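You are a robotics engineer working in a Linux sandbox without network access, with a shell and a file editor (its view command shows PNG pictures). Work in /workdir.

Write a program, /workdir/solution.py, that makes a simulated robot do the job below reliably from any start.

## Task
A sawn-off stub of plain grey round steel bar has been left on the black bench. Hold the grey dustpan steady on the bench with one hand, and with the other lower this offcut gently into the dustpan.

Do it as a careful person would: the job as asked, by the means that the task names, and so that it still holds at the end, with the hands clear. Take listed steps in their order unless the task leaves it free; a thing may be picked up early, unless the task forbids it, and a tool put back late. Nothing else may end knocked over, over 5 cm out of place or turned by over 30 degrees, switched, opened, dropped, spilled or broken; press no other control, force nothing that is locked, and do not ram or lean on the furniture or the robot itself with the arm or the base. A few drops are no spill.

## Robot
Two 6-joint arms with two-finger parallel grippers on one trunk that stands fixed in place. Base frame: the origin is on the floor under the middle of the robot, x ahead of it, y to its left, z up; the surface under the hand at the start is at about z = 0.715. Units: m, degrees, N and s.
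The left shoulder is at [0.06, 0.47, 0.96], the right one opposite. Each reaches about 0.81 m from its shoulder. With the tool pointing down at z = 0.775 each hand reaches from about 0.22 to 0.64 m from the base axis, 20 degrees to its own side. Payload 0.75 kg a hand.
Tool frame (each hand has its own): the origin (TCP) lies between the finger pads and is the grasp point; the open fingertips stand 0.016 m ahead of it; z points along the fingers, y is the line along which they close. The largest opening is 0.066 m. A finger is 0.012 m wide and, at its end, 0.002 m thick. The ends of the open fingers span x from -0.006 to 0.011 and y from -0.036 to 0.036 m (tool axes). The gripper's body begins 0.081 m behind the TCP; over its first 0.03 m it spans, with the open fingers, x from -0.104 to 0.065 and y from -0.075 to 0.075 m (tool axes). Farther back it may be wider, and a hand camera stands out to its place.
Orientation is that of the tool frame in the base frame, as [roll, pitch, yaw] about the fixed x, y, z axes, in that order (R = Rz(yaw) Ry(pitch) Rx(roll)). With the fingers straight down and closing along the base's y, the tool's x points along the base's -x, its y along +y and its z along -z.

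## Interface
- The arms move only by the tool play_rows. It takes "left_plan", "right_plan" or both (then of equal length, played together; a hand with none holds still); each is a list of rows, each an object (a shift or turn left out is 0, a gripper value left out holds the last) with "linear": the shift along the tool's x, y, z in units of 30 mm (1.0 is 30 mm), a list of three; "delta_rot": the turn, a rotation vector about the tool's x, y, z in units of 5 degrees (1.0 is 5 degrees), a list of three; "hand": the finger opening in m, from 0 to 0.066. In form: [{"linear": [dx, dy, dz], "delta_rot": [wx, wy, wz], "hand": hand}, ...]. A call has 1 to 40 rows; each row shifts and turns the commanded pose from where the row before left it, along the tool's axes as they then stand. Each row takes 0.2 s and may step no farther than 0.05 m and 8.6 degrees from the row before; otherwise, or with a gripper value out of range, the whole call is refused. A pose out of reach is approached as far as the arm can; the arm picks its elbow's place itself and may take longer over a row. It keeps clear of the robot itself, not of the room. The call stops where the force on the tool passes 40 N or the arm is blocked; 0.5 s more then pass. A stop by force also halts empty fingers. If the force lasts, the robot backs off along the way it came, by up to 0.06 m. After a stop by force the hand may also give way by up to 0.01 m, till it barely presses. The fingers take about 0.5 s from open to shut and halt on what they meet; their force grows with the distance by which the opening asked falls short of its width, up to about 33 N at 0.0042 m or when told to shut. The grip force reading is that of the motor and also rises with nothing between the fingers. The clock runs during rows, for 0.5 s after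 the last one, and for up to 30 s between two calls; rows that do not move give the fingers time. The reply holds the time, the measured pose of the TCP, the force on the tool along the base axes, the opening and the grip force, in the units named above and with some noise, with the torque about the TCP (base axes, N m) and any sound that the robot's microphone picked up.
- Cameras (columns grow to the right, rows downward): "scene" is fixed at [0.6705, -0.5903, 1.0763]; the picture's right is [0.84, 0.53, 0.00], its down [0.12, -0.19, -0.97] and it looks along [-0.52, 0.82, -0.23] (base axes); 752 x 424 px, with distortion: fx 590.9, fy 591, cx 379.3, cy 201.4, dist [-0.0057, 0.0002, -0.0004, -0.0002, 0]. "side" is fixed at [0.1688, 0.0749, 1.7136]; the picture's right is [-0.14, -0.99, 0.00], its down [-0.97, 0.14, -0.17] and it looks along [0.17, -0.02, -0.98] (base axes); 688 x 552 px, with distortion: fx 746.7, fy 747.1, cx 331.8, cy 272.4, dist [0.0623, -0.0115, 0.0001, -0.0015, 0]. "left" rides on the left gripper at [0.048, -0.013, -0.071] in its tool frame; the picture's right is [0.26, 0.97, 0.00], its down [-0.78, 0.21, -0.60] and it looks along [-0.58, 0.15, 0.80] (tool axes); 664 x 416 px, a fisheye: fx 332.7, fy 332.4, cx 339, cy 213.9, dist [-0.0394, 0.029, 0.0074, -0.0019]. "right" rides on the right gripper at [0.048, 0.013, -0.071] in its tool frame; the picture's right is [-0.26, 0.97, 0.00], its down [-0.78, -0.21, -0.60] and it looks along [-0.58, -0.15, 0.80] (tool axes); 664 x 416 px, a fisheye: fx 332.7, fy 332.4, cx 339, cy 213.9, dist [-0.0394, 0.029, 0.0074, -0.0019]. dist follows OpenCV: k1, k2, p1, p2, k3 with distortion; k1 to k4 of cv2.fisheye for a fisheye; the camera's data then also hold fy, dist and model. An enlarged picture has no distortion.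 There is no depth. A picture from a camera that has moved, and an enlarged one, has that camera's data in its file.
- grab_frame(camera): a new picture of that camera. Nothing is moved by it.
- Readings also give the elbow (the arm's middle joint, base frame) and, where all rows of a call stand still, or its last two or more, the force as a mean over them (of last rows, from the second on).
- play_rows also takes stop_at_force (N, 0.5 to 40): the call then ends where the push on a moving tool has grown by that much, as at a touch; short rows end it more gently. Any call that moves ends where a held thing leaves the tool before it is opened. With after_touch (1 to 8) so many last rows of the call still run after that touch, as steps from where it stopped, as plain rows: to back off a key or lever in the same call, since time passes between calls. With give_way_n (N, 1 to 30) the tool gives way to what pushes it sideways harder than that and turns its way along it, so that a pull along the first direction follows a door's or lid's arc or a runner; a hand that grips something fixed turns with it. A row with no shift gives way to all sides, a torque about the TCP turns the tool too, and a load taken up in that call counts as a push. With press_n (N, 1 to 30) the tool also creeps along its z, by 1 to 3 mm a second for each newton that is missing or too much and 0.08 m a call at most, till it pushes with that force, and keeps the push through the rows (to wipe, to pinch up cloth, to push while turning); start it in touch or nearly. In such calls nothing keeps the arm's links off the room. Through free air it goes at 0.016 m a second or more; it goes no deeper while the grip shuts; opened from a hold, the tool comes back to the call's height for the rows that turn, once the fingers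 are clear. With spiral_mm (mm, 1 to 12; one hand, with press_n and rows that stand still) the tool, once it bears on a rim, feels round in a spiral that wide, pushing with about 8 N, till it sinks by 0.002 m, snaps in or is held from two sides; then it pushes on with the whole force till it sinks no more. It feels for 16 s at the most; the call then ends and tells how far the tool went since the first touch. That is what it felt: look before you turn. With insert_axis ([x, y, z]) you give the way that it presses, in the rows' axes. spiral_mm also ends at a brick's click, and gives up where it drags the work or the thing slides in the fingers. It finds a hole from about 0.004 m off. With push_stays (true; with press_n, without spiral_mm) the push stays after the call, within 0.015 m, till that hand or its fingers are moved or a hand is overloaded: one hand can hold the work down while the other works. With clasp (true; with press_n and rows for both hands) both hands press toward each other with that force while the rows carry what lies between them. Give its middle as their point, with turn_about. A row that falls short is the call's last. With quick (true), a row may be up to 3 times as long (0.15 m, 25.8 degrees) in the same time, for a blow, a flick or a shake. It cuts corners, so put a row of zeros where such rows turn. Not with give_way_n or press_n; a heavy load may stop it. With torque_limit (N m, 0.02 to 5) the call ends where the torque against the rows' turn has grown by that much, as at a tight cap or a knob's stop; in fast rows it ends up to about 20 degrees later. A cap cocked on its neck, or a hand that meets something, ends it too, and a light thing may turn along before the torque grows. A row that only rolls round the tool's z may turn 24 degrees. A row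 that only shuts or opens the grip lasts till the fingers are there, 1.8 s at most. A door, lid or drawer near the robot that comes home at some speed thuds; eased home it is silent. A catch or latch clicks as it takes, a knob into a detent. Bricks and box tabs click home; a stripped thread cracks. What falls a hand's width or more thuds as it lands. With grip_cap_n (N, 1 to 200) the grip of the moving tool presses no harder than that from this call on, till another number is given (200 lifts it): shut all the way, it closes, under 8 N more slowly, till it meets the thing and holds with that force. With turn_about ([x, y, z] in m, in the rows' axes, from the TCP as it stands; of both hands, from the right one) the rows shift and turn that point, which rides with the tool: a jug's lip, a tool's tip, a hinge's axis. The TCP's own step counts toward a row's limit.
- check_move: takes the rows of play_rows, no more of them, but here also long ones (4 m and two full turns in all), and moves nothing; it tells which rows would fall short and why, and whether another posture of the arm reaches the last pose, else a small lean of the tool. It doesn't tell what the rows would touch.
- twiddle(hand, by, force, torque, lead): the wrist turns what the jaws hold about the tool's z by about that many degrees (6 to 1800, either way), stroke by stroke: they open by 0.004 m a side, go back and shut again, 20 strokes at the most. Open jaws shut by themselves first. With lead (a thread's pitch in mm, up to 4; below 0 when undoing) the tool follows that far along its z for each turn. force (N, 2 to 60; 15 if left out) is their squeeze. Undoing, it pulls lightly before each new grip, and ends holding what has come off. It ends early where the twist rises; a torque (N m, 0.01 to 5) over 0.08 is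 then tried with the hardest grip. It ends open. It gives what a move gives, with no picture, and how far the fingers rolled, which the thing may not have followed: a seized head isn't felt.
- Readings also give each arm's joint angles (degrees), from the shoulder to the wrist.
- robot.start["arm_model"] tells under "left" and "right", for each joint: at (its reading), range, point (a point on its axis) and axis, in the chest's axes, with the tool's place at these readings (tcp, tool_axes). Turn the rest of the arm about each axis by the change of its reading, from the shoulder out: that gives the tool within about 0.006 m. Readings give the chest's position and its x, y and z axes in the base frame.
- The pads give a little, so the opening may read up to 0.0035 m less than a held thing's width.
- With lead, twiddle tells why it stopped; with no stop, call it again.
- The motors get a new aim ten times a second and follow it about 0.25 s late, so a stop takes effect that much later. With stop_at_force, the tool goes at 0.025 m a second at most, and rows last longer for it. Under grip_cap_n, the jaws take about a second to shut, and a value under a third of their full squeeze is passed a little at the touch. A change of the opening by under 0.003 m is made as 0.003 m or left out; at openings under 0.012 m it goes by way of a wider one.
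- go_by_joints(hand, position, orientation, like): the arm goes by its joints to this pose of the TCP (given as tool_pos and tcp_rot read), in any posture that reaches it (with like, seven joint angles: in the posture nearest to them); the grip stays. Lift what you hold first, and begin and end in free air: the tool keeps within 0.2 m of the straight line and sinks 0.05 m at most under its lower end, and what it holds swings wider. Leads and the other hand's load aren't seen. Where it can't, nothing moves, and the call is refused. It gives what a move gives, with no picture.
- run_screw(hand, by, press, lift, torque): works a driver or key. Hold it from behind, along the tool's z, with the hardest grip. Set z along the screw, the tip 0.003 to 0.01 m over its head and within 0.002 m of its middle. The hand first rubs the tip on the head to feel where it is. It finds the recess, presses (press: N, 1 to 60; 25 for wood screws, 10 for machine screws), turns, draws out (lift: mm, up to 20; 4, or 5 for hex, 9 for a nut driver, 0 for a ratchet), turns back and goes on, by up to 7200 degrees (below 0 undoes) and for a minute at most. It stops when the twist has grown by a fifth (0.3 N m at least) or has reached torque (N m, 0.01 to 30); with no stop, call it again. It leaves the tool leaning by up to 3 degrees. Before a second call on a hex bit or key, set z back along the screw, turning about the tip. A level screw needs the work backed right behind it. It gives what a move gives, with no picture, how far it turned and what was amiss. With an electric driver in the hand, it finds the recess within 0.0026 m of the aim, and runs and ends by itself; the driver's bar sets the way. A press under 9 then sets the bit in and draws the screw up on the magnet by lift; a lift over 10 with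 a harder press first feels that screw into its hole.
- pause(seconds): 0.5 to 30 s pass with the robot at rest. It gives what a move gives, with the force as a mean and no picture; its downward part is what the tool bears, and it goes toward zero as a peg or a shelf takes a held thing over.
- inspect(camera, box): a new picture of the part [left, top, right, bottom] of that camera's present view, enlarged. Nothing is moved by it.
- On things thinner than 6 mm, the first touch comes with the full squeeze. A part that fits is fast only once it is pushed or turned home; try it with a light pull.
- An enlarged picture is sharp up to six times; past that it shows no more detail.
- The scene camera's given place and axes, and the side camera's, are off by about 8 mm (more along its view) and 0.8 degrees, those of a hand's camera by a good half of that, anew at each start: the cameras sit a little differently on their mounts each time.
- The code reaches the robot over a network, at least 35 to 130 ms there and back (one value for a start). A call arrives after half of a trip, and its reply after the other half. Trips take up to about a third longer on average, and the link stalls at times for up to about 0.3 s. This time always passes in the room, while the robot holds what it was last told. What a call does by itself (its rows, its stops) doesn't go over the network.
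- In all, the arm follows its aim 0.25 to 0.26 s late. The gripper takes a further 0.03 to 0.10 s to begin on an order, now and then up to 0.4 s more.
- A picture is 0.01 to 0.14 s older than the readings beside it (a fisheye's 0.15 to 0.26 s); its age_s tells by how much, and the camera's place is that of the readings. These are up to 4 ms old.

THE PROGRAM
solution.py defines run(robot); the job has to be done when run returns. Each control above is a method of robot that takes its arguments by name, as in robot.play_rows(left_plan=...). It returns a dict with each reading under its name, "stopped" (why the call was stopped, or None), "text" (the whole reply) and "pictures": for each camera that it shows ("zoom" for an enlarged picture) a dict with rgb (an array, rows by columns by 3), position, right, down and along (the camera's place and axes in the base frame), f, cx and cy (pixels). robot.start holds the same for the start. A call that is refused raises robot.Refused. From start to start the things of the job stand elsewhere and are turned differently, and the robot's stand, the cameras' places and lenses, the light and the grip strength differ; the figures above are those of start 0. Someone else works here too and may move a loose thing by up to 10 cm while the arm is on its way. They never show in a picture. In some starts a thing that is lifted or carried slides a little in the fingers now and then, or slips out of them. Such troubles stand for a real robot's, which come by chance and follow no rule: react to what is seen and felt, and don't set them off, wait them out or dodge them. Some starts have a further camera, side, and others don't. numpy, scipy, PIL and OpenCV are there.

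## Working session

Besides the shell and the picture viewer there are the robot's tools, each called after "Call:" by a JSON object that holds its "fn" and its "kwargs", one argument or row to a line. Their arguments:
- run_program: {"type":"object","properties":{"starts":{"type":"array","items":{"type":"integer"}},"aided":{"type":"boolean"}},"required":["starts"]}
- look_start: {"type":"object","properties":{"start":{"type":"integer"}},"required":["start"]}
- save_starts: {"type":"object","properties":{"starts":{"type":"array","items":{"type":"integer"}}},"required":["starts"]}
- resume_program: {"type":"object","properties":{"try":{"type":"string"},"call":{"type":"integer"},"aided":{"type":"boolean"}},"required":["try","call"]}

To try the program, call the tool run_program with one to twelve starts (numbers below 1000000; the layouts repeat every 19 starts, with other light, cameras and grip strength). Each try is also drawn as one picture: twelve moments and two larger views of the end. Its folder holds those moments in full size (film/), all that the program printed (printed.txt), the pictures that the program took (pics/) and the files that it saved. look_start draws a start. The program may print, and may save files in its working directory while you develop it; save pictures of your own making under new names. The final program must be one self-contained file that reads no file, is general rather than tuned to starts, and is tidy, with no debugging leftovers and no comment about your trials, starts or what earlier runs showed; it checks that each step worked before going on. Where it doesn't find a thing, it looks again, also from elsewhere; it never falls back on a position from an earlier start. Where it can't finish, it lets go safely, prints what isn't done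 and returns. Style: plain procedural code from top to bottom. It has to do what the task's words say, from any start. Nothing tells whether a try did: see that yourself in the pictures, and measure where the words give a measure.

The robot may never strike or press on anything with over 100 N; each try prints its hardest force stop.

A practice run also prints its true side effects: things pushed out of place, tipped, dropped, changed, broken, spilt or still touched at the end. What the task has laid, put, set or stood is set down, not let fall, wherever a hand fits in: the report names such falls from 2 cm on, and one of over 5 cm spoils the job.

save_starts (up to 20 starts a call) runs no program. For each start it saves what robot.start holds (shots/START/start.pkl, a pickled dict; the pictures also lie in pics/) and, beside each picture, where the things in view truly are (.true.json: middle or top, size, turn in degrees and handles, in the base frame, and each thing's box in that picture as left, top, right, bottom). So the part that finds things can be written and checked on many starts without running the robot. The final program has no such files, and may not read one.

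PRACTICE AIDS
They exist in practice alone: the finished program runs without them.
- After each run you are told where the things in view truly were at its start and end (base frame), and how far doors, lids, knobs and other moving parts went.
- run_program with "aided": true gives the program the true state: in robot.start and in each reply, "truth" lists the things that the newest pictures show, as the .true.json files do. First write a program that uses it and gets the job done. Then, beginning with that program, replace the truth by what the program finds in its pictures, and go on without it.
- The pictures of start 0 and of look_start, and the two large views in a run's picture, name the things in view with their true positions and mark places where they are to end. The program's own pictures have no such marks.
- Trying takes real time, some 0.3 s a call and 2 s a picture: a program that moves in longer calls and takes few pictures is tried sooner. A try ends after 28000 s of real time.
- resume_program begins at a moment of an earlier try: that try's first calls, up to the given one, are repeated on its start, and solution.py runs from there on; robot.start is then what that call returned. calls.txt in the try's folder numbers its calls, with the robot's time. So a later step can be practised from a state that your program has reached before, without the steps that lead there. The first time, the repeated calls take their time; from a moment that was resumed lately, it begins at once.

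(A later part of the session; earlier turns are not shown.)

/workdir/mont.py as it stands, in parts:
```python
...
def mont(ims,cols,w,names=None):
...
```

Call:
{"fn": "run_program", "kwargs": {
  "starts": [59,60,61,62,63,64,65,66,67,68]
}}

```text
start 59: the program ran to its end; ended at 112 s after 68 calls; force stops 0; side effects: none; picture: runs/020_start59/film.png
truly, at the start (base frame, m): dustpan middle [0.377, 0.148, 0.747], turned -164.0 degrees; steel blank middle [0.261, -0.292, 0.745], turned 109.0 degrees; flanged bushing middle [0.465, -0.144, 0.732], turned -90.0 degrees; flanged bushing middle [0.465, -0.195, 0.732], turned -50.0 degrees; pocket tray middle [0.44, -0.22, 0.723], turned -90.0 degrees; flanged bushing middle [0.465, -0.245, 0.732], turned -10.0 degrees; marker pen middle [0.57, -0.21, 0.724], turned -82.0 degrees; hex key middle [0.63, -0.23, 0.717], turned -102.0 degrees
truly, at the end (base frame, m): dustpan middle [0.376, 0.149, 0.747], turned -164.0 degrees; steel blank middle [0.328, 0.073, 0.749], turned 86.0 degrees; pocket tray middle [0.44, -0.22, 0.723], turned -90.0 degrees; flanged bushing middle [0.465, -0.195, 0.732], turned -50.0 degrees; flanged bushing middle [0.465, -0.245, 0.732], turned -10.0 degrees; flanged bushing middle [0.465, -0.144, 0.732], turned -90.0 degrees; marker pen middle [0.57, -0.21, 0.724], turned -82.0 degrees
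truly, parts that move: bench scale tare button slides from 0 (shut) to 2 (open) mm: -0 at the start, -0 to -0 on the way, -0 at the end
Done: the offcut was lowered into the dustpan and is seen there.

start 60: the program ran to its end; ended at 109 s after 69 calls; force stops 0; side effects: none; picture: runs/020_start60/film.png
truly, at the start (base frame, m): dustpan middle [0.35, 0.123, 0.747], turned -143.0 degrees; steel blank middle [0.3, -0.229, 0.745], turned 78.0 degrees; flanged bushing middle [0.511, -0.144, 0.732], turned -90.0 degrees; flanged bushing middle [0.511, -0.195, 0.732], turned -50.0 degrees; pocket tray middle [0.486, -0.22, 0.723], turned -90.0 degrees; flanged bushing middle [0.511, -0.245, 0.732], turned -10.0 degrees; marker pen middle [0.616, -0.21, 0.724], turned -82.0 degrees
truly, at the end (base frame, m): dustpan middle [0.349, 0.124, 0.747], turned -143.0 degrees; steel blank middle [0.331, 0.088, 0.749], turned 56.0 degrees; pocket tray middle [0.486, -0.22, 0.723], turned -90.0 degrees; flanged bushing middle [0.511, -0.195, 0.732], turned -50.0 degrees; flanged bushing middle [0.511, -0.245, 0.732], turned -10.0 degrees; flanged bushing middle [0.511, -0.144, 0.732], turned -90.0 degrees
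truly, parts that move: bench scale tare button slides from 0 (shut) to 2 (open) mm: -0 at the start, -0 to -0 on the way, -0 at the end
Done: the offcut was lowered into the dustpan and is seen there.

start 61: the program ran to its end; ended at 137 s after 83 calls; force stops 0; side effects: none; picture: runs/020_start61/film.png
truly, at the start (base frame, m): dustpan middle [0.352, 0.231, 0.747], turned 176.0 degrees; steel blank middle [0.261, -0.244, 0.745], turned 40.0 degrees; flanged bushing middle [0.464, -0.094, 0.732], turned -90.0 degrees; flanged bushing middle [0.464, -0.145, 0.732], turned -50.0 degrees; pocket tray middle [0.439, -0.17, 0.723], turned -90.0 degrees; flanged bushing middle [0.464, -0.195, 0.732], turned -10.0 degrees; marker pen middle [0.569, -0.16, 0.724], turned -82.0 degrees; hex key middle [0.629, -0.18, 0.717], turned -102.0 degrees; drip mat middle [0.705, 0.492, 0.718], its own corners [[0.649, 0.612, 0.72], [0.651, 0.371, 0.718], [0.762, 0.374, 0.718], [0.757, 0.612, 0.72]], 98% lying open
truly, at the end (base frame, m): dustpan middle [0.352, 0.23, 0.747], turned 177.0 degrees; steel blank middle [0.294, 0.172, 0.749], turned -15.0 degrees; pocket tray middle [0.439, -0.17, 0.723], turned -90.0 degrees; flanged bushing middle [0.464, -0.195, 0.732], turned -10.0 degrees; flanged bushing middle [0.464, -0.145, 0.732], turned -50.0 degrees; flanged bushing middle [0.464, -0.094, 0.732], turned -90.0 degrees; bench scale tare button middle [0.408, -0.465, 0.734], slid to -0.0 (shut 0.0, open 0.002); bench scale middle [0.494, -0.41, 0.724], turned -90.0 degrees; marker pen middle [0.569, -0.16, 0.724], turned -82.0 degrees
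truly, parts that move: bench scale tare button slides from 0 (shut) to 2 (open) mm: -0 at the start, -0 to -0 on the way, -0 at the end
Done: the offcut was lowered into the dustpan and is seen there.

start 62: the program ran to its end; ended at 123 s after 73 calls; force stops 0; side effects: none; picture: runs/020_start62/film.png
truly, at the start (base frame, m): dustpan middle [0.318, 0.07, 0.747], turned 93.0 degrees; steel blank middle [0.327, -0.28, 0.745], turned -118.0 degrees; flanged bushing middle [0.545, -0.177, 0.732], turned -90.0 degrees
truly, at the end (base frame, m): dustpan middle [0.319, 0.07, 0.747], turned 93.0 degrees; steel blank middle [0.313, 0.127, 0.749], turned -137.0 degrees; pocket tray middle [0.52, -0.253, 0.723], turned -90.0 degrees; flanged bushing middle [0.545, -0.177, 0.732], turned -90.0 degrees; flanged bushing middle [0.545, -0.228, 0.732], turned -50.0 degrees; flanged bushing middle [0.545, -0.278, 0.732], turned -10.0 degrees
truly, parts that move: bench scale tare button slides from 0 (shut) to 2 (open) mm: -0 at the start, -0 to -0 on the way, -0 at the end
Done: the offcut was lowered into the dustpan and is seen there.

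start 63: the program ran to its end; ended at 124 s after 72 calls; force stops 0; side effects: none; picture: runs/020_start63/film.png
truly, at the start (base frame, m): dustpan middle [0.333, 0.083, 0.747], turned 68.0 degrees; steel blank middle [0.249, -0.179, 0.745], turned -58.0 degrees; flanged bushing middle [0.545, -0.179, 0.732], turned -90.0 degrees; flanged bushing middle [0.545, -0.23, 0.732], turned -50.0 degrees; pocket tray middle [0.52, -0.255, 0.723], turned -90.0 degrees; flanged bushing middle [0.545, -0.28, 0.732], turned -10.0 degrees
truly, at the end (base frame, m): dustpan middle [0.335, 0.083, 0.747], turned 68.0 degrees; steel blank middle [0.357, 0.088, 0.748], turned -130.0 degrees; pocket tray middle [0.52, -0.255, 0.723], turned -90.0 degrees; flanged bushing middle [0.545, -0.23, 0.732], turned -50.0 degrees; flanged bushing middle [0.545, -0.179, 0.732], turned -90.0 degrees; flanged bushing middle [0.545, -0.28, 0.732], turned -10.0 degrees
Done: the offcut was lowered into the dustpan and is seen there.

start 64: the program ran to its end; ended at 125 s after 78 calls; force stops 0; side effects: none; picture: runs/020_start64/film.png
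truly, at the start (base frame, m): dustpan middle [0.374, 0.157, 0.747], turned -84.0 degrees; steel blank middle [0.339, -0.281, 0.745], turned 60.0 degrees; flanged bushing middle [0.53, -0.144, 0.732], turned -90.0 degrees; pocket tray middle [0.505, -0.22, 0.723], turned -90.0 degrees; flanged bushing middle [0.53, -0.195, 0.732], turned -50.0 degrees
truly, at the end (base frame, m): dustpan middle [0.376, 0.158, 0.747], turned -85.0 degrees; steel blank middle [0.359, 0.101, 0.749], turned 36.0 degrees; pocket tray middle [0.505, -0.22, 0.723], turned -90.0 degrees; flanged bushing middle [0.53, -0.195, 0.732], turned -50.0 degrees; flanged bushing middle [0.53, -0.144, 0.732], turned -90.0 degrees; flanged bushing middle [0.53, -0.245, 0.732], turned -10.0 degrees
truly, parts that move: bench scale tare button slides from 0 (shut) to 2 (open) mm: -0 at the start, -0 to -0 on the way, -0 at the end; gauge lifting lever turns from 0 (shut) to 60 (open) degrees: 0 at the start, 0 to 0 on the way, 0 at the end
Done: the offcut was lowered into the dustpan and is seen there.

start 65: the program ran to its end; ended at 121 s after 69 calls; force stops 0; side effects: none; picture: runs/020_start65/film.png
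truly, at the start (base frame, m): dustpan middle [0.366, 0.185, 0.747], turned -68.0 degrees; steel blank middle [0.232, -0.153, 0.745], turned 79.0 degrees; flanged bushing middle [0.465, -0.194, 0.732], turned -90.0 degrees; flanged bushing middle [0.465, -0.245, 0.732], turned -50.0 degrees; pocket tray middle [0.44, -0.27, 0.723], turned -90.0 degrees; flanged bushing middle [0.465, -0.295, 0.732], turned -10.0 degrees
truly, at the end (base frame, m): dustpan middle [0.365, 0.184, 0.747], turned -68.0 degrees; steel blank middle [0.346, 0.118, 0.749], turned 1.0 degrees; pocket tray middle [0.44, -0.27, 0.723], turned -90.0 degrees; flanged bushing middle [0.465, -0.194, 0.732], turned -90.0 degrees; flanged bushing middle [0.465, -0.245, 0.732], turned -50.0 degrees; flanged bushing middle [0.465, -0.295, 0.732], turned -10.0 degrees; marker pen middle [0.57, -0.26, 0.724], turned -82.0 degrees
Done: the offcut was lowered into the dustpan and is seen there.

start 66: the program ran to its end; ended at 132 s after 77 calls; force stops 0; side effects: none; picture: runs/020_start66/film.png
truly, at the start (base frame, m): dustpan middle [0.41, 0.216, 0.747], turned -97.0 degrees; steel blank middle [0.307, -0.156, 0.745], turned 56.0 degrees; flanged bushing middle [0.491, -0.094, 0.732], turned -90.0 degrees; flanged bushing middle [0.491, -0.145, 0.732], turned -50.0 degrees; pocket tray middle [0.466, -0.17, 0.723], turned -90.0 degrees; flanged bushing middle [0.491, -0.195, 0.732], turned -10.0 degrees
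truly, at the end (base frame, m): dustpan middle [0.409, 0.217, 0.747], turned -97.0 degrees; steel blank middle [0.345, 0.152, 0.749], turned -24.0 degrees; pocket tray middle [0.466, -0.17, 0.723], turned -90.0 degrees; flanged bushing middle [0.491, -0.195, 0.732], turned -10.0 degrees; flanged bushing middle [0.491, -0.145, 0.732], turned -50.0 degrees; flanged bushing middle [0.491, -0.094, 0.732], turned -90.0 degrees
truly, parts that move: bench scale tare button slides from 0 (shut) to 2 (open) mm: -0 at the start, -0 to -0 on the way, -0 at the end
Setback: the offcut was not gripped.
Done: the offcut was lowered into the dustpan and is seen there.

start 67: the program ran to its end; ended at 120 s after 72 calls; force stops 0; side effects: none; picture: runs/020_start67/film.png
truly, at the start (base frame, m): dustpan middle [0.382, 0.124, 0.747], turned 113.0 degrees; steel blank middle [0.307, -0.176, 0.745], turned 81.0 degrees; flanged bushing middle [0.479, -0.144, 0.732], turned -90.0 degrees; flanged bushing middle [0.479, -0.195, 0.732], turned -50.0 degrees; pocket tray middle [0.454, -0.22, 0.723], turned -90.0 degrees; flanged bushing middle [0.479, -0.245, 0.732], turned -10.0 degrees
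truly, at the end (base frame, m): dustpan middle [0.379, 0.123, 0.747], turned 112.0 degrees; steel blank middle [0.309, 0.137, 0.749], turned 62.0 degrees; pocket tray middle [0.454, -0.22, 0.723], turned -90.0 degrees; flanged bushing middle [0.479, -0.195, 0.732], turned -50.0 degrees; flanged bushing middle [0.479, -0.245, 0.732], turned -10.0 degrees; flanged bushing middle [0.479, -0.144, 0.732], turned -90.0 degrees
truly, parts that move: bench scale tare button slides from 0 (shut) to 2 (open) mm: -0 at the start, -0 to -0 on the way, -0 at the end
Done: the offcut was lowered into the dustpan and is seen there.

start 68: the program ran to its end; ended at 118 s after 70 calls; force stops 0; side effects: none; picture: runs/020_start68/film.png
truly, at the start (base frame, m): dustpan middle [0.368, 0.14, 0.747], turned 152.0 degrees; steel blank middle [0.267, -0.193, 0.745], turned 72.0 degrees; flanged bushing middle [0.499, -0.194, 0.732], turned -90.0 degrees; flanged bushing middle [0.499, -0.245, 0.732], turned -50.0 degrees; pocket tray middle [0.474, -0.27, 0.723], turned -90.0 degrees; flanged bushing middle [0.499, -0.295, 0.732], turned -10.0 degrees; marker pen middle [0.604, -0.26, 0.724], turned -82.0 degrees
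truly, at the end (base frame, m): dustpan middle [0.368, 0.14, 0.747], turned 152.0 degrees; steel blank middle [0.304, 0.107, 0.749], turned 44.0 degrees; pocket tray middle [0.474, -0.27, 0.723], turned -90.0 degrees; flanged bushing middle [0.499, -0.194, 0.732], turned -90.0 degrees; flanged bushing middle [0.499, -0.245, 0.732], turned -50.0 degrees; flanged bushing middle [0.499, -0.295, 0.732], turned -10.0 degrees
Done: the offcut was lowered into the dustpan and is seen there.
```

```bash
cd /workdir; ls runs/020_start66 runs/020_start66/film; cat mont.py; python3 - <<'E'
from PIL import Image
import glob
ims=[]
for s in range(59,69):
    fs=sorted(glob.glob(f'runs/020_start{s}/film/*'))
    print(s,len(fs),fs[-1])
E
```

```text
runs/020_start66:
calls.txt
film
film.png
pics
printed.txt
solution.py

runs/020_start66/film:
00_0s.png
01_16s.png
02_24s.png
03_36s.png
04_43s.png
05_62s.png
06_72s.png
07_83s.png
08_98s.png
09_110s.png
10_126s.png
11_132s.png
import cv2, numpy as np, sys
def mont(ims,cols,w,names=None):
    out=[]
    h=int(round(ims[0].shape[0]*w/ims[0].shape[1]))
    for i,im in enumerate(ims):
        im=cv2.resize(im,(w,h),interpolation=cv2.INTER_AREA)
        if names: cv2.putText(im,str(names[i]),(5,18),0,0.6,(0,255,255),2)
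        out.append(im)
    while len(out)%cols: out.append(np.zeros_like(out[0]))
    return np.vstack([np.hstack(out[i:i+cols]) for i in range(0,len(out),cols)])
if __name__=='__main__':
    o,cols,w=sys.argv[1],int(sys.argv[2]),int(sys.argv[3])
    fs=sys.argv[4:]
    cv2.imwrite(o,mont([cv2.imread(f) for f in fs],cols,w,[f.replace('shots/','').replace('/pics/',' ').replace('.png','')[-24:] for f in fs]))
59 12 runs/020_start59/film/11_112s.png
60 12 runs/020_start60/film/11_109s.png
61 12 runs/020_start61/film/11_137s.png
62 12 runs/020_start62/film/11_123s.png
63 12 runs/020_start63/film/11_124s.png
64 12 runs/020_start64/film/11_125s.png
65 12 runs/020_start65/film/11_121s.png
66 12 runs/020_start66/film/11_132s.png
67 12 runs/020_start67/film/11_120s.png
68 12 runs/020_start68/film/11_118s.png
```

View /workdir/runs/020_start66/film.png

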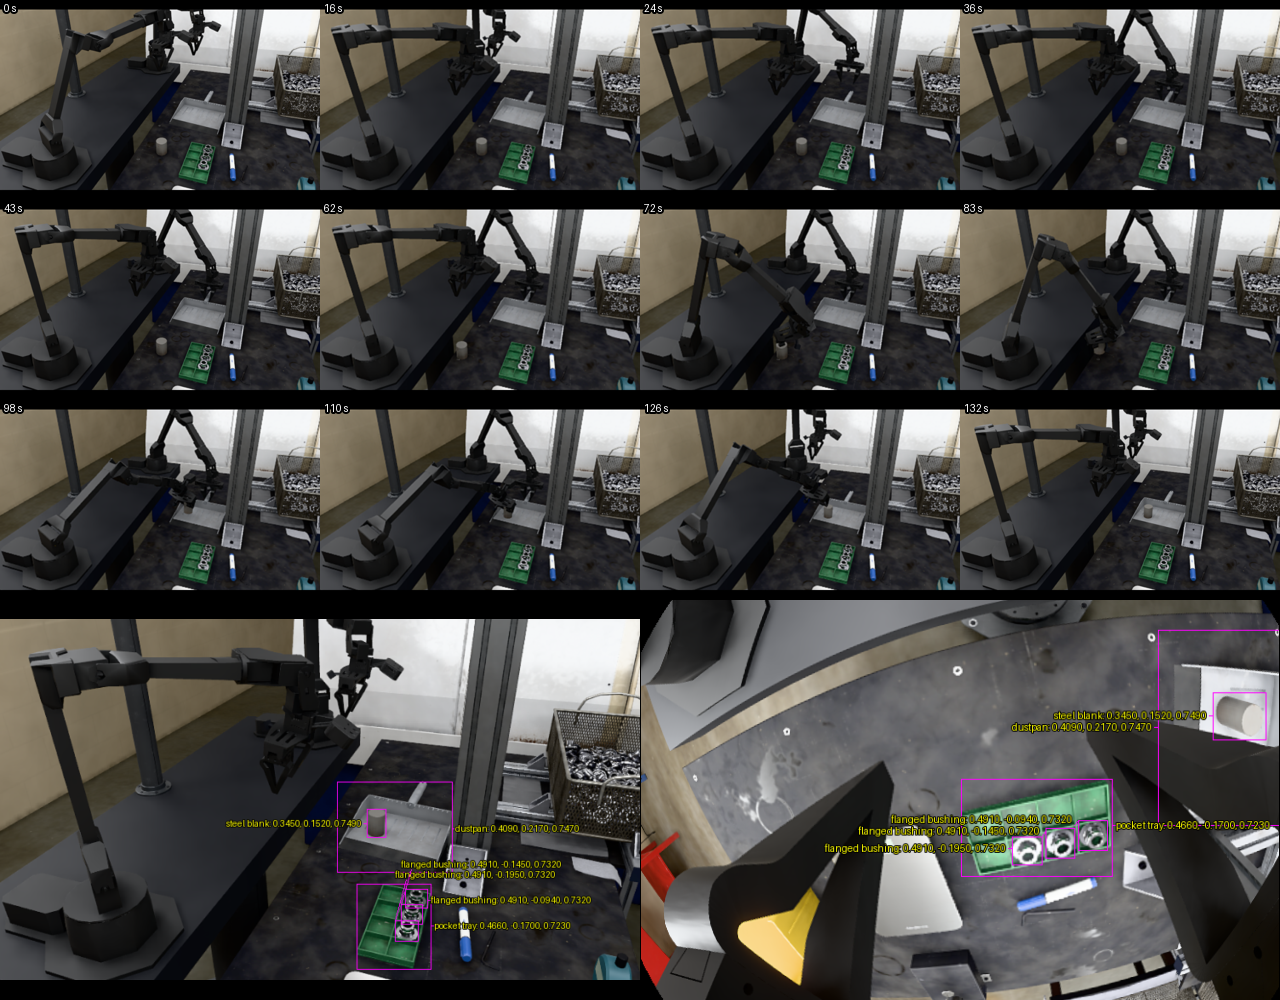

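Call:
{"fn": "run_program", "kwargs": {
  "starts": [69,70,71,72,73,74,75,76,77]
}}

```text
start 69: the program ran to its end; ended at 124 s after 74 calls; force stops 0; side effects: none; picture: runs/021_start69/film.png
truly, at the start (base frame, m): dustpan middle [0.302, 0.17, 0.747], turned 136.0 degrees; steel blank middle [0.257, -0.167, 0.745], turned 64.0 degrees; flanged bushing middle [0.418, -0.144, 0.732], turned -90.0 degrees; flanged bushing middle [0.418, -0.195, 0.732], turned -50.0 degrees; pocket tray middle [0.393, -0.22, 0.723], turned -90.0 degrees; flanged bushing middle [0.418, -0.245, 0.732], turned -10.0 degrees; drip mat middle [0.655, 0.442, 0.718], its own corners [[0.599, 0.562, 0.72], [0.601, 0.321, 0.718], [0.712, 0.324, 0.718], [0.707, 0.562, 0.72]], 98% lying open; flanged bushing middle [0.755, 0.267, 0.799], turned -71.0 degrees; marker pen middle [0.523, -0.21, 0.724], turned -82.0 degrees; flanged bushing middle [0.756, 0.374, 0.8], turned -9.0 degrees; flanged bushing middle [0.75, 0.344, 0.788], turned 64.0 degrees
truly, at the end (base frame, m): dustpan middle [0.302, 0.17, 0.747], turned 136.0 degrees; steel blank middle [0.256, 0.157, 0.749], turned 39.0 degrees; pocket tray middle [0.393, -0.22, 0.723], turned -90.0 degrees; flanged bushing middle [0.418, -0.195, 0.732], turned -50.0 degrees; flanged bushing middle [0.418, -0.245, 0.732], turned -10.0 degrees; flanged bushing middle [0.418, -0.144, 0.732], turned -90.0 degrees; marker pen middle [0.523, -0.21, 0.724], turned -82.0 degrees; bench scale middle [0.448, -0.46, 0.724], turned -90.0 degrees; hex key middle [0.583, -0.23, 0.717], turned -102.0 degrees; bench scale tare button middle [0.362, -0.515, 0.734], slid to -0.0 (shut 0.0, open 0.002)
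truly, parts that move: bench scale tare button slides from 0 (shut) to 2 (open) mm: -0 at the start, -0 to -0 on the way, -0 at the end
Done: the offcut was lowered into the dustpan and is seen there.

start 70: the program ran to its end; ended at 134 s after 83 calls; force stops 0; side effects: none; picture: runs/021_start70/film.png
truly, at the start (base frame, m): dustpan middle [0.355, -0.087, 0.747], turned 128.0 degrees; steel blank middle [0.215, -0.281, 0.745], turned -153.0 degrees; flanged bushing middle [0.217, -0.421, 0.732], turned -135.0 degrees; flanged bushing middle [0.181, -0.457, 0.732], turned -95.0 degrees; pocket tray middle [0.146, -0.457, 0.723], turned -135.0 degrees; flanged bushing middle [0.146, -0.493, 0.732], turned -55.0 degrees; marker pen middle [0.245, -0.542, 0.724], turned -127.0 degrees
truly, at the end (base frame, m): dustpan middle [0.356, -0.086, 0.747], turned 128.0 degrees; steel blank middle [0.31, -0.084, 0.749], turned 139.0 degrees; flanged bushing middle [0.217, -0.421, 0.732], turned -135.0 degrees; flanged bushing middle [0.181, -0.457, 0.732], turned -95.0 degrees; pocket tray middle [0.146, -0.457, 0.723], turned -135.0 degrees; flanged bushing middle [0.146, -0.493, 0.732], turned -55.0 degrees
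Done: the offcut was lowered into the dustpan and is seen there.

start 71: the program ran to its end; ended at 118 s after 76 calls; force stops 0; side effects: none; picture: runs/021_start71/film.png
truly, at the start (base frame, m): dustpan middle [0.349, 0.178, 0.747], turned -141.0 degrees; steel blank middle [0.321, -0.234, 0.745], turned 170.0 degrees; flanged bushing middle [0.511, -0.194, 0.732], turned -90.0 degrees
truly, at the end (base frame, m): dustpan middle [0.35, 0.178, 0.747], turned -141.0 degrees; steel blank middle [0.334, 0.111, 0.749], turned 149.0 degrees; pocket tray middle [0.486, -0.27, 0.723], turned -90.0 degrees; flanged bushing middle [0.511, -0.194, 0.732], turned -90.0 degrees; flanged bushing middle [0.511, -0.245, 0.732], turned -50.0 degrees; flanged bushing middle [0.511, -0.295, 0.732], turned -10.0 degrees
Done: the offcut was lowered into the dustpan and is seen there.

start 72: the program ran to its end; ended at 112 s after 65 calls; force stops 0; side effects: none; picture: runs/021_start72/film.png
truly, at the start (base frame, m): dustpan middle [0.42, 0.08, 0.747], turned 80.0 degrees; steel blank middle [0.392, -0.174, 0.745], turned 33.0 degrees; flanged bushing middle [0.517, -0.194, 0.732], turned -90.0 degrees
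truly, at the end (base frame, m): dustpan middle [0.42, 0.08, 0.747], turned 80.0 degrees; steel blank middle [0.382, 0.095, 0.748], turned 34.0 degrees; pocket tray middle [0.492, -0.27, 0.723], turned -90.0 degrees; flanged bushing middle [0.517, -0.194, 0.732], turned -90.0 degrees; flanged bushing middle [0.517, -0.245, 0.732], turned -50.0 degrees; flanged bushing middle [0.517, -0.295, 0.732], turned -10.0 degrees
Done: the offcut was lowered into the dustpan and is seen there.

start 73: the program ran to its end; ended at 136 s after 80 calls; force stops 0; side effects: none; picture: runs/021_start73/film.png
truly, at the start (base frame, m): dustpan middle [0.341, 0.153, 0.747], turned -76.0 degrees; steel blank middle [0.295, -0.241, 0.745], turned 76.0 degrees; pocket tray middle [0.465, -0.17, 0.723], turned -90.0 degrees; flanged bushing middle [0.49, -0.145, 0.732], turned -50.0 degrees; flanged bushing middle [0.49, -0.094, 0.732], turned -90.0 degrees; flanged bushing middle [0.49, -0.195, 0.732], turned -10.0 degrees; marker pen middle [0.595, -0.16, 0.724], turned -82.0 degrees; hex key middle [0.655, -0.18, 0.717], turned -102.0 degrees; bench scale middle [0.52, -0.41, 0.724], turned -90.0 degrees; bench scale tare button middle [0.434, -0.465, 0.734], slid to -0.0 (shut 0.0, open 0.002)
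truly, at the end (base frame, m): dustpan middle [0.339, 0.153, 0.747], turned -75.0 degrees; steel blank middle [0.316, 0.089, 0.749], turned 49.0 degrees; pocket tray middle [0.465, -0.17, 0.723], turned -90.0 degrees; flanged bushing middle [0.49, -0.195, 0.732], turned -10.0 degrees; flanged bushing middle [0.49, -0.145, 0.732], turned -50.0 degrees; flanged bushing middle [0.49, -0.094, 0.732], turned -90.0 degrees; bench scale tare button middle [0.434, -0.465, 0.734], slid to -0.0 (shut 0.0, open 0.002)
truly, parts that move: bench scale tare button slides from 0 (shut) to 2 (open) mm: -0 at the start, -0 to -0 on the way, -0 at the end
Setback: the offcut was not gripped.
Done: the offcut was lowered into the dustpan and is seen there.

start 74: the program ran to its end; ended at 112 s after 68 calls; force stops 0; side effects: none; picture: runs/021_start74/film.png
truly, at the start (base frame, m): dustpan middle [0.369, 0.173, 0.747], turned -99.0 degrees; steel blank middle [0.229, -0.195, 0.745], turned -36.0 degrees; flanged bushing middle [0.489, -0.144, 0.732], turned -90.0 degrees; flanged bushing middle [0.489, -0.195, 0.732], turned -50.0 degrees; pocket tray middle [0.464, -0.22, 0.723], turned -90.0 degrees; flanged bushing middle [0.489, -0.245, 0.732], turned -10.0 degrees; marker pen middle [0.594, -0.21, 0.724], turned -82.0 degrees; hex key middle [0.654, -0.23, 0.717], turned -102.0 degrees
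truly, at the end (base frame, m): dustpan middle [0.369, 0.173, 0.747], turned -99.0 degrees; steel blank middle [0.337, 0.108, 0.749], turned -115.0 degrees; pocket tray middle [0.464, -0.22, 0.723], turned -90.0 degrees; flanged bushing middle [0.489, -0.195, 0.732], turned -50.0 degrees; flanged bushing middle [0.489, -0.245, 0.732], turned -10.0 degrees; flanged bushing middle [0.489, -0.144, 0.732], turned -90.0 degrees
truly, parts that move: bench scale tare button slides from 0 (shut) to 2 (open) mm: -0 at the start, -0 to -0 on the way, -0 at the end
Done: the offcut was lowered into the dustpan and is seen there.

start 75: the program ran to its end; ended at 144 s after 81 calls; force stops 0; side effects: none; picture: runs/021_start75/film.png
truly, at the start (base frame, m): dustpan middle [0.445, 0.081, 0.747], turned 131.0 degrees; steel blank middle [0.273, -0.311, 0.745], turned -99.0 degrees
truly, at the end (base frame, m): dustpan middle [0.445, 0.081, 0.747], turned 130.0 degrees; steel blank middle [0.386, 0.092, 0.749], turned -94.0 degrees; pocket tray middle [0.524, -0.27, 0.723], turned -90.0 degrees; flanged bushing middle [0.549, -0.194, 0.732], turned -90.0 degrees; flanged bushing middle [0.549, -0.245, 0.732], turned -50.0 degrees; flanged bushing middle [0.549, -0.295, 0.732], turned -10.0 degrees
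truly, parts that move: bench scale tare button slides from 0 (shut) to 2 (open) mm: -0 at the start, -0 to -0 on the way, -0 at the end
Setback: the offcut was not gripped.
Done: the offcut was lowered into the dustpan and is seen there.

start 76: the program ran to its end; ended at 109 s after 70 calls; force stops 0; side effects: none; picture: runs/021_start76/film.png
truly, at the start (base frame, m): dustpan middle [0.353, 0.185, 0.747], turned -43.0 degrees; steel blank middle [0.346, -0.089, 0.745], turned -3.0 degrees; flanged bushing middle [0.484, -0.144, 0.732], turned -90.0 degrees; flanged bushing middle [0.484, -0.195, 0.732], turned -50.0 degrees; pocket tray middle [0.459, -0.22, 0.723], turned -90.0 degrees; flanged bushing middle [0.484, -0.245, 0.732], turned -10.0 degrees; marker pen middle [0.589, -0.21, 0.724], turned -82.0 degrees; hex key middle [0.649, -0.23, 0.717], turned -102.0 degrees
truly, at the end (base frame, m): dustpan middle [0.352, 0.186, 0.747], turned -43.0 degrees; steel blank middle [0.351, 0.101, 0.749], turned -36.0 degrees; pocket tray middle [0.459, -0.22, 0.723], turned -90.0 degrees; flanged bushing middle [0.484, -0.195, 0.732], turned -50.0 degrees; flanged bushing middle [0.484, -0.245, 0.732], turned -10.0 degrees; flanged bushing middle [0.484, -0.144, 0.732], turned -90.0 degrees; marker pen middle [0.589, -0.21, 0.724], turned -82.0 degrees
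truly, parts that move: bench scale tare button slides from 0 (shut) to 2 (open) mm: -0 at the start, -0 to -0 on the way, -0 at the end
Done: the offcut was lowered into the dustpan and is seen there.

start 77: the program ran to its end; ended at 117 s after 68 calls; force stops 0; side effects: none; picture: runs/021_start77/film.png
truly, at the start (base frame, m): dustpan middle [0.355, 0.111, 0.747], turned 72.0 degrees; steel blank middle [0.276, -0.168, 0.745], turned 171.0 degrees; flanged bushing middle [0.545, -0.133, 0.732], turned -90.0 degrees
truly, at the end (base frame, m): dustpan middle [0.356, 0.11, 0.747], turned 72.0 degrees; steel blank middle [0.368, 0.135, 0.749], turned 144.0 degrees; pocket tray middle [0.52, -0.209, 0.723], turned -90.0 degrees; flanged bushing middle [0.545, -0.184, 0.732], turned -50.0 degrees; flanged bushing middle [0.545, -0.234, 0.732], turned -10.0 degrees; flanged bushing middle [0.545, -0.133, 0.732], turned -90.0 degrees
truly, parts that move: bench scale tare button slides from 0 (shut) to 2 (open) mm: -0 at the start, -0 to -0 on the way, -0 at the end
Done: the offcut was lowered into the dustpan and is seen there.
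```

```bash
cd /workdir; cat > ends.py <<'E'
# ends.py GLOB : the lowering moment and the end of each try
import cv2, glob, sys, re
from mont import mont
ims=[];names=[]
for d in sorted(glob.glob('runs/'+sys.argv[1]),key=lambda d:int(re.findall(r'\d+',d)[-1])):
    fs=sorted(glob.glob(d+'/film/*'));ts=[int(re.findall(r'_(\d+)s',f)[-1]) for f in fs]
    k=min(range(len(fs)),key=lambda i:abs(ts[i]-(ts[-1]-24)))
    for i in(k,len(fs)-1): ims.append(cv2.imread(fs[i]));names.append(d.split('start')[1]+' %ds'%ts[i])
cv2.imwrite('v/ends.jpg',mont(ims,4,440,names))
E
python3 ends.py '020_*'
```

```text
(no output)
```

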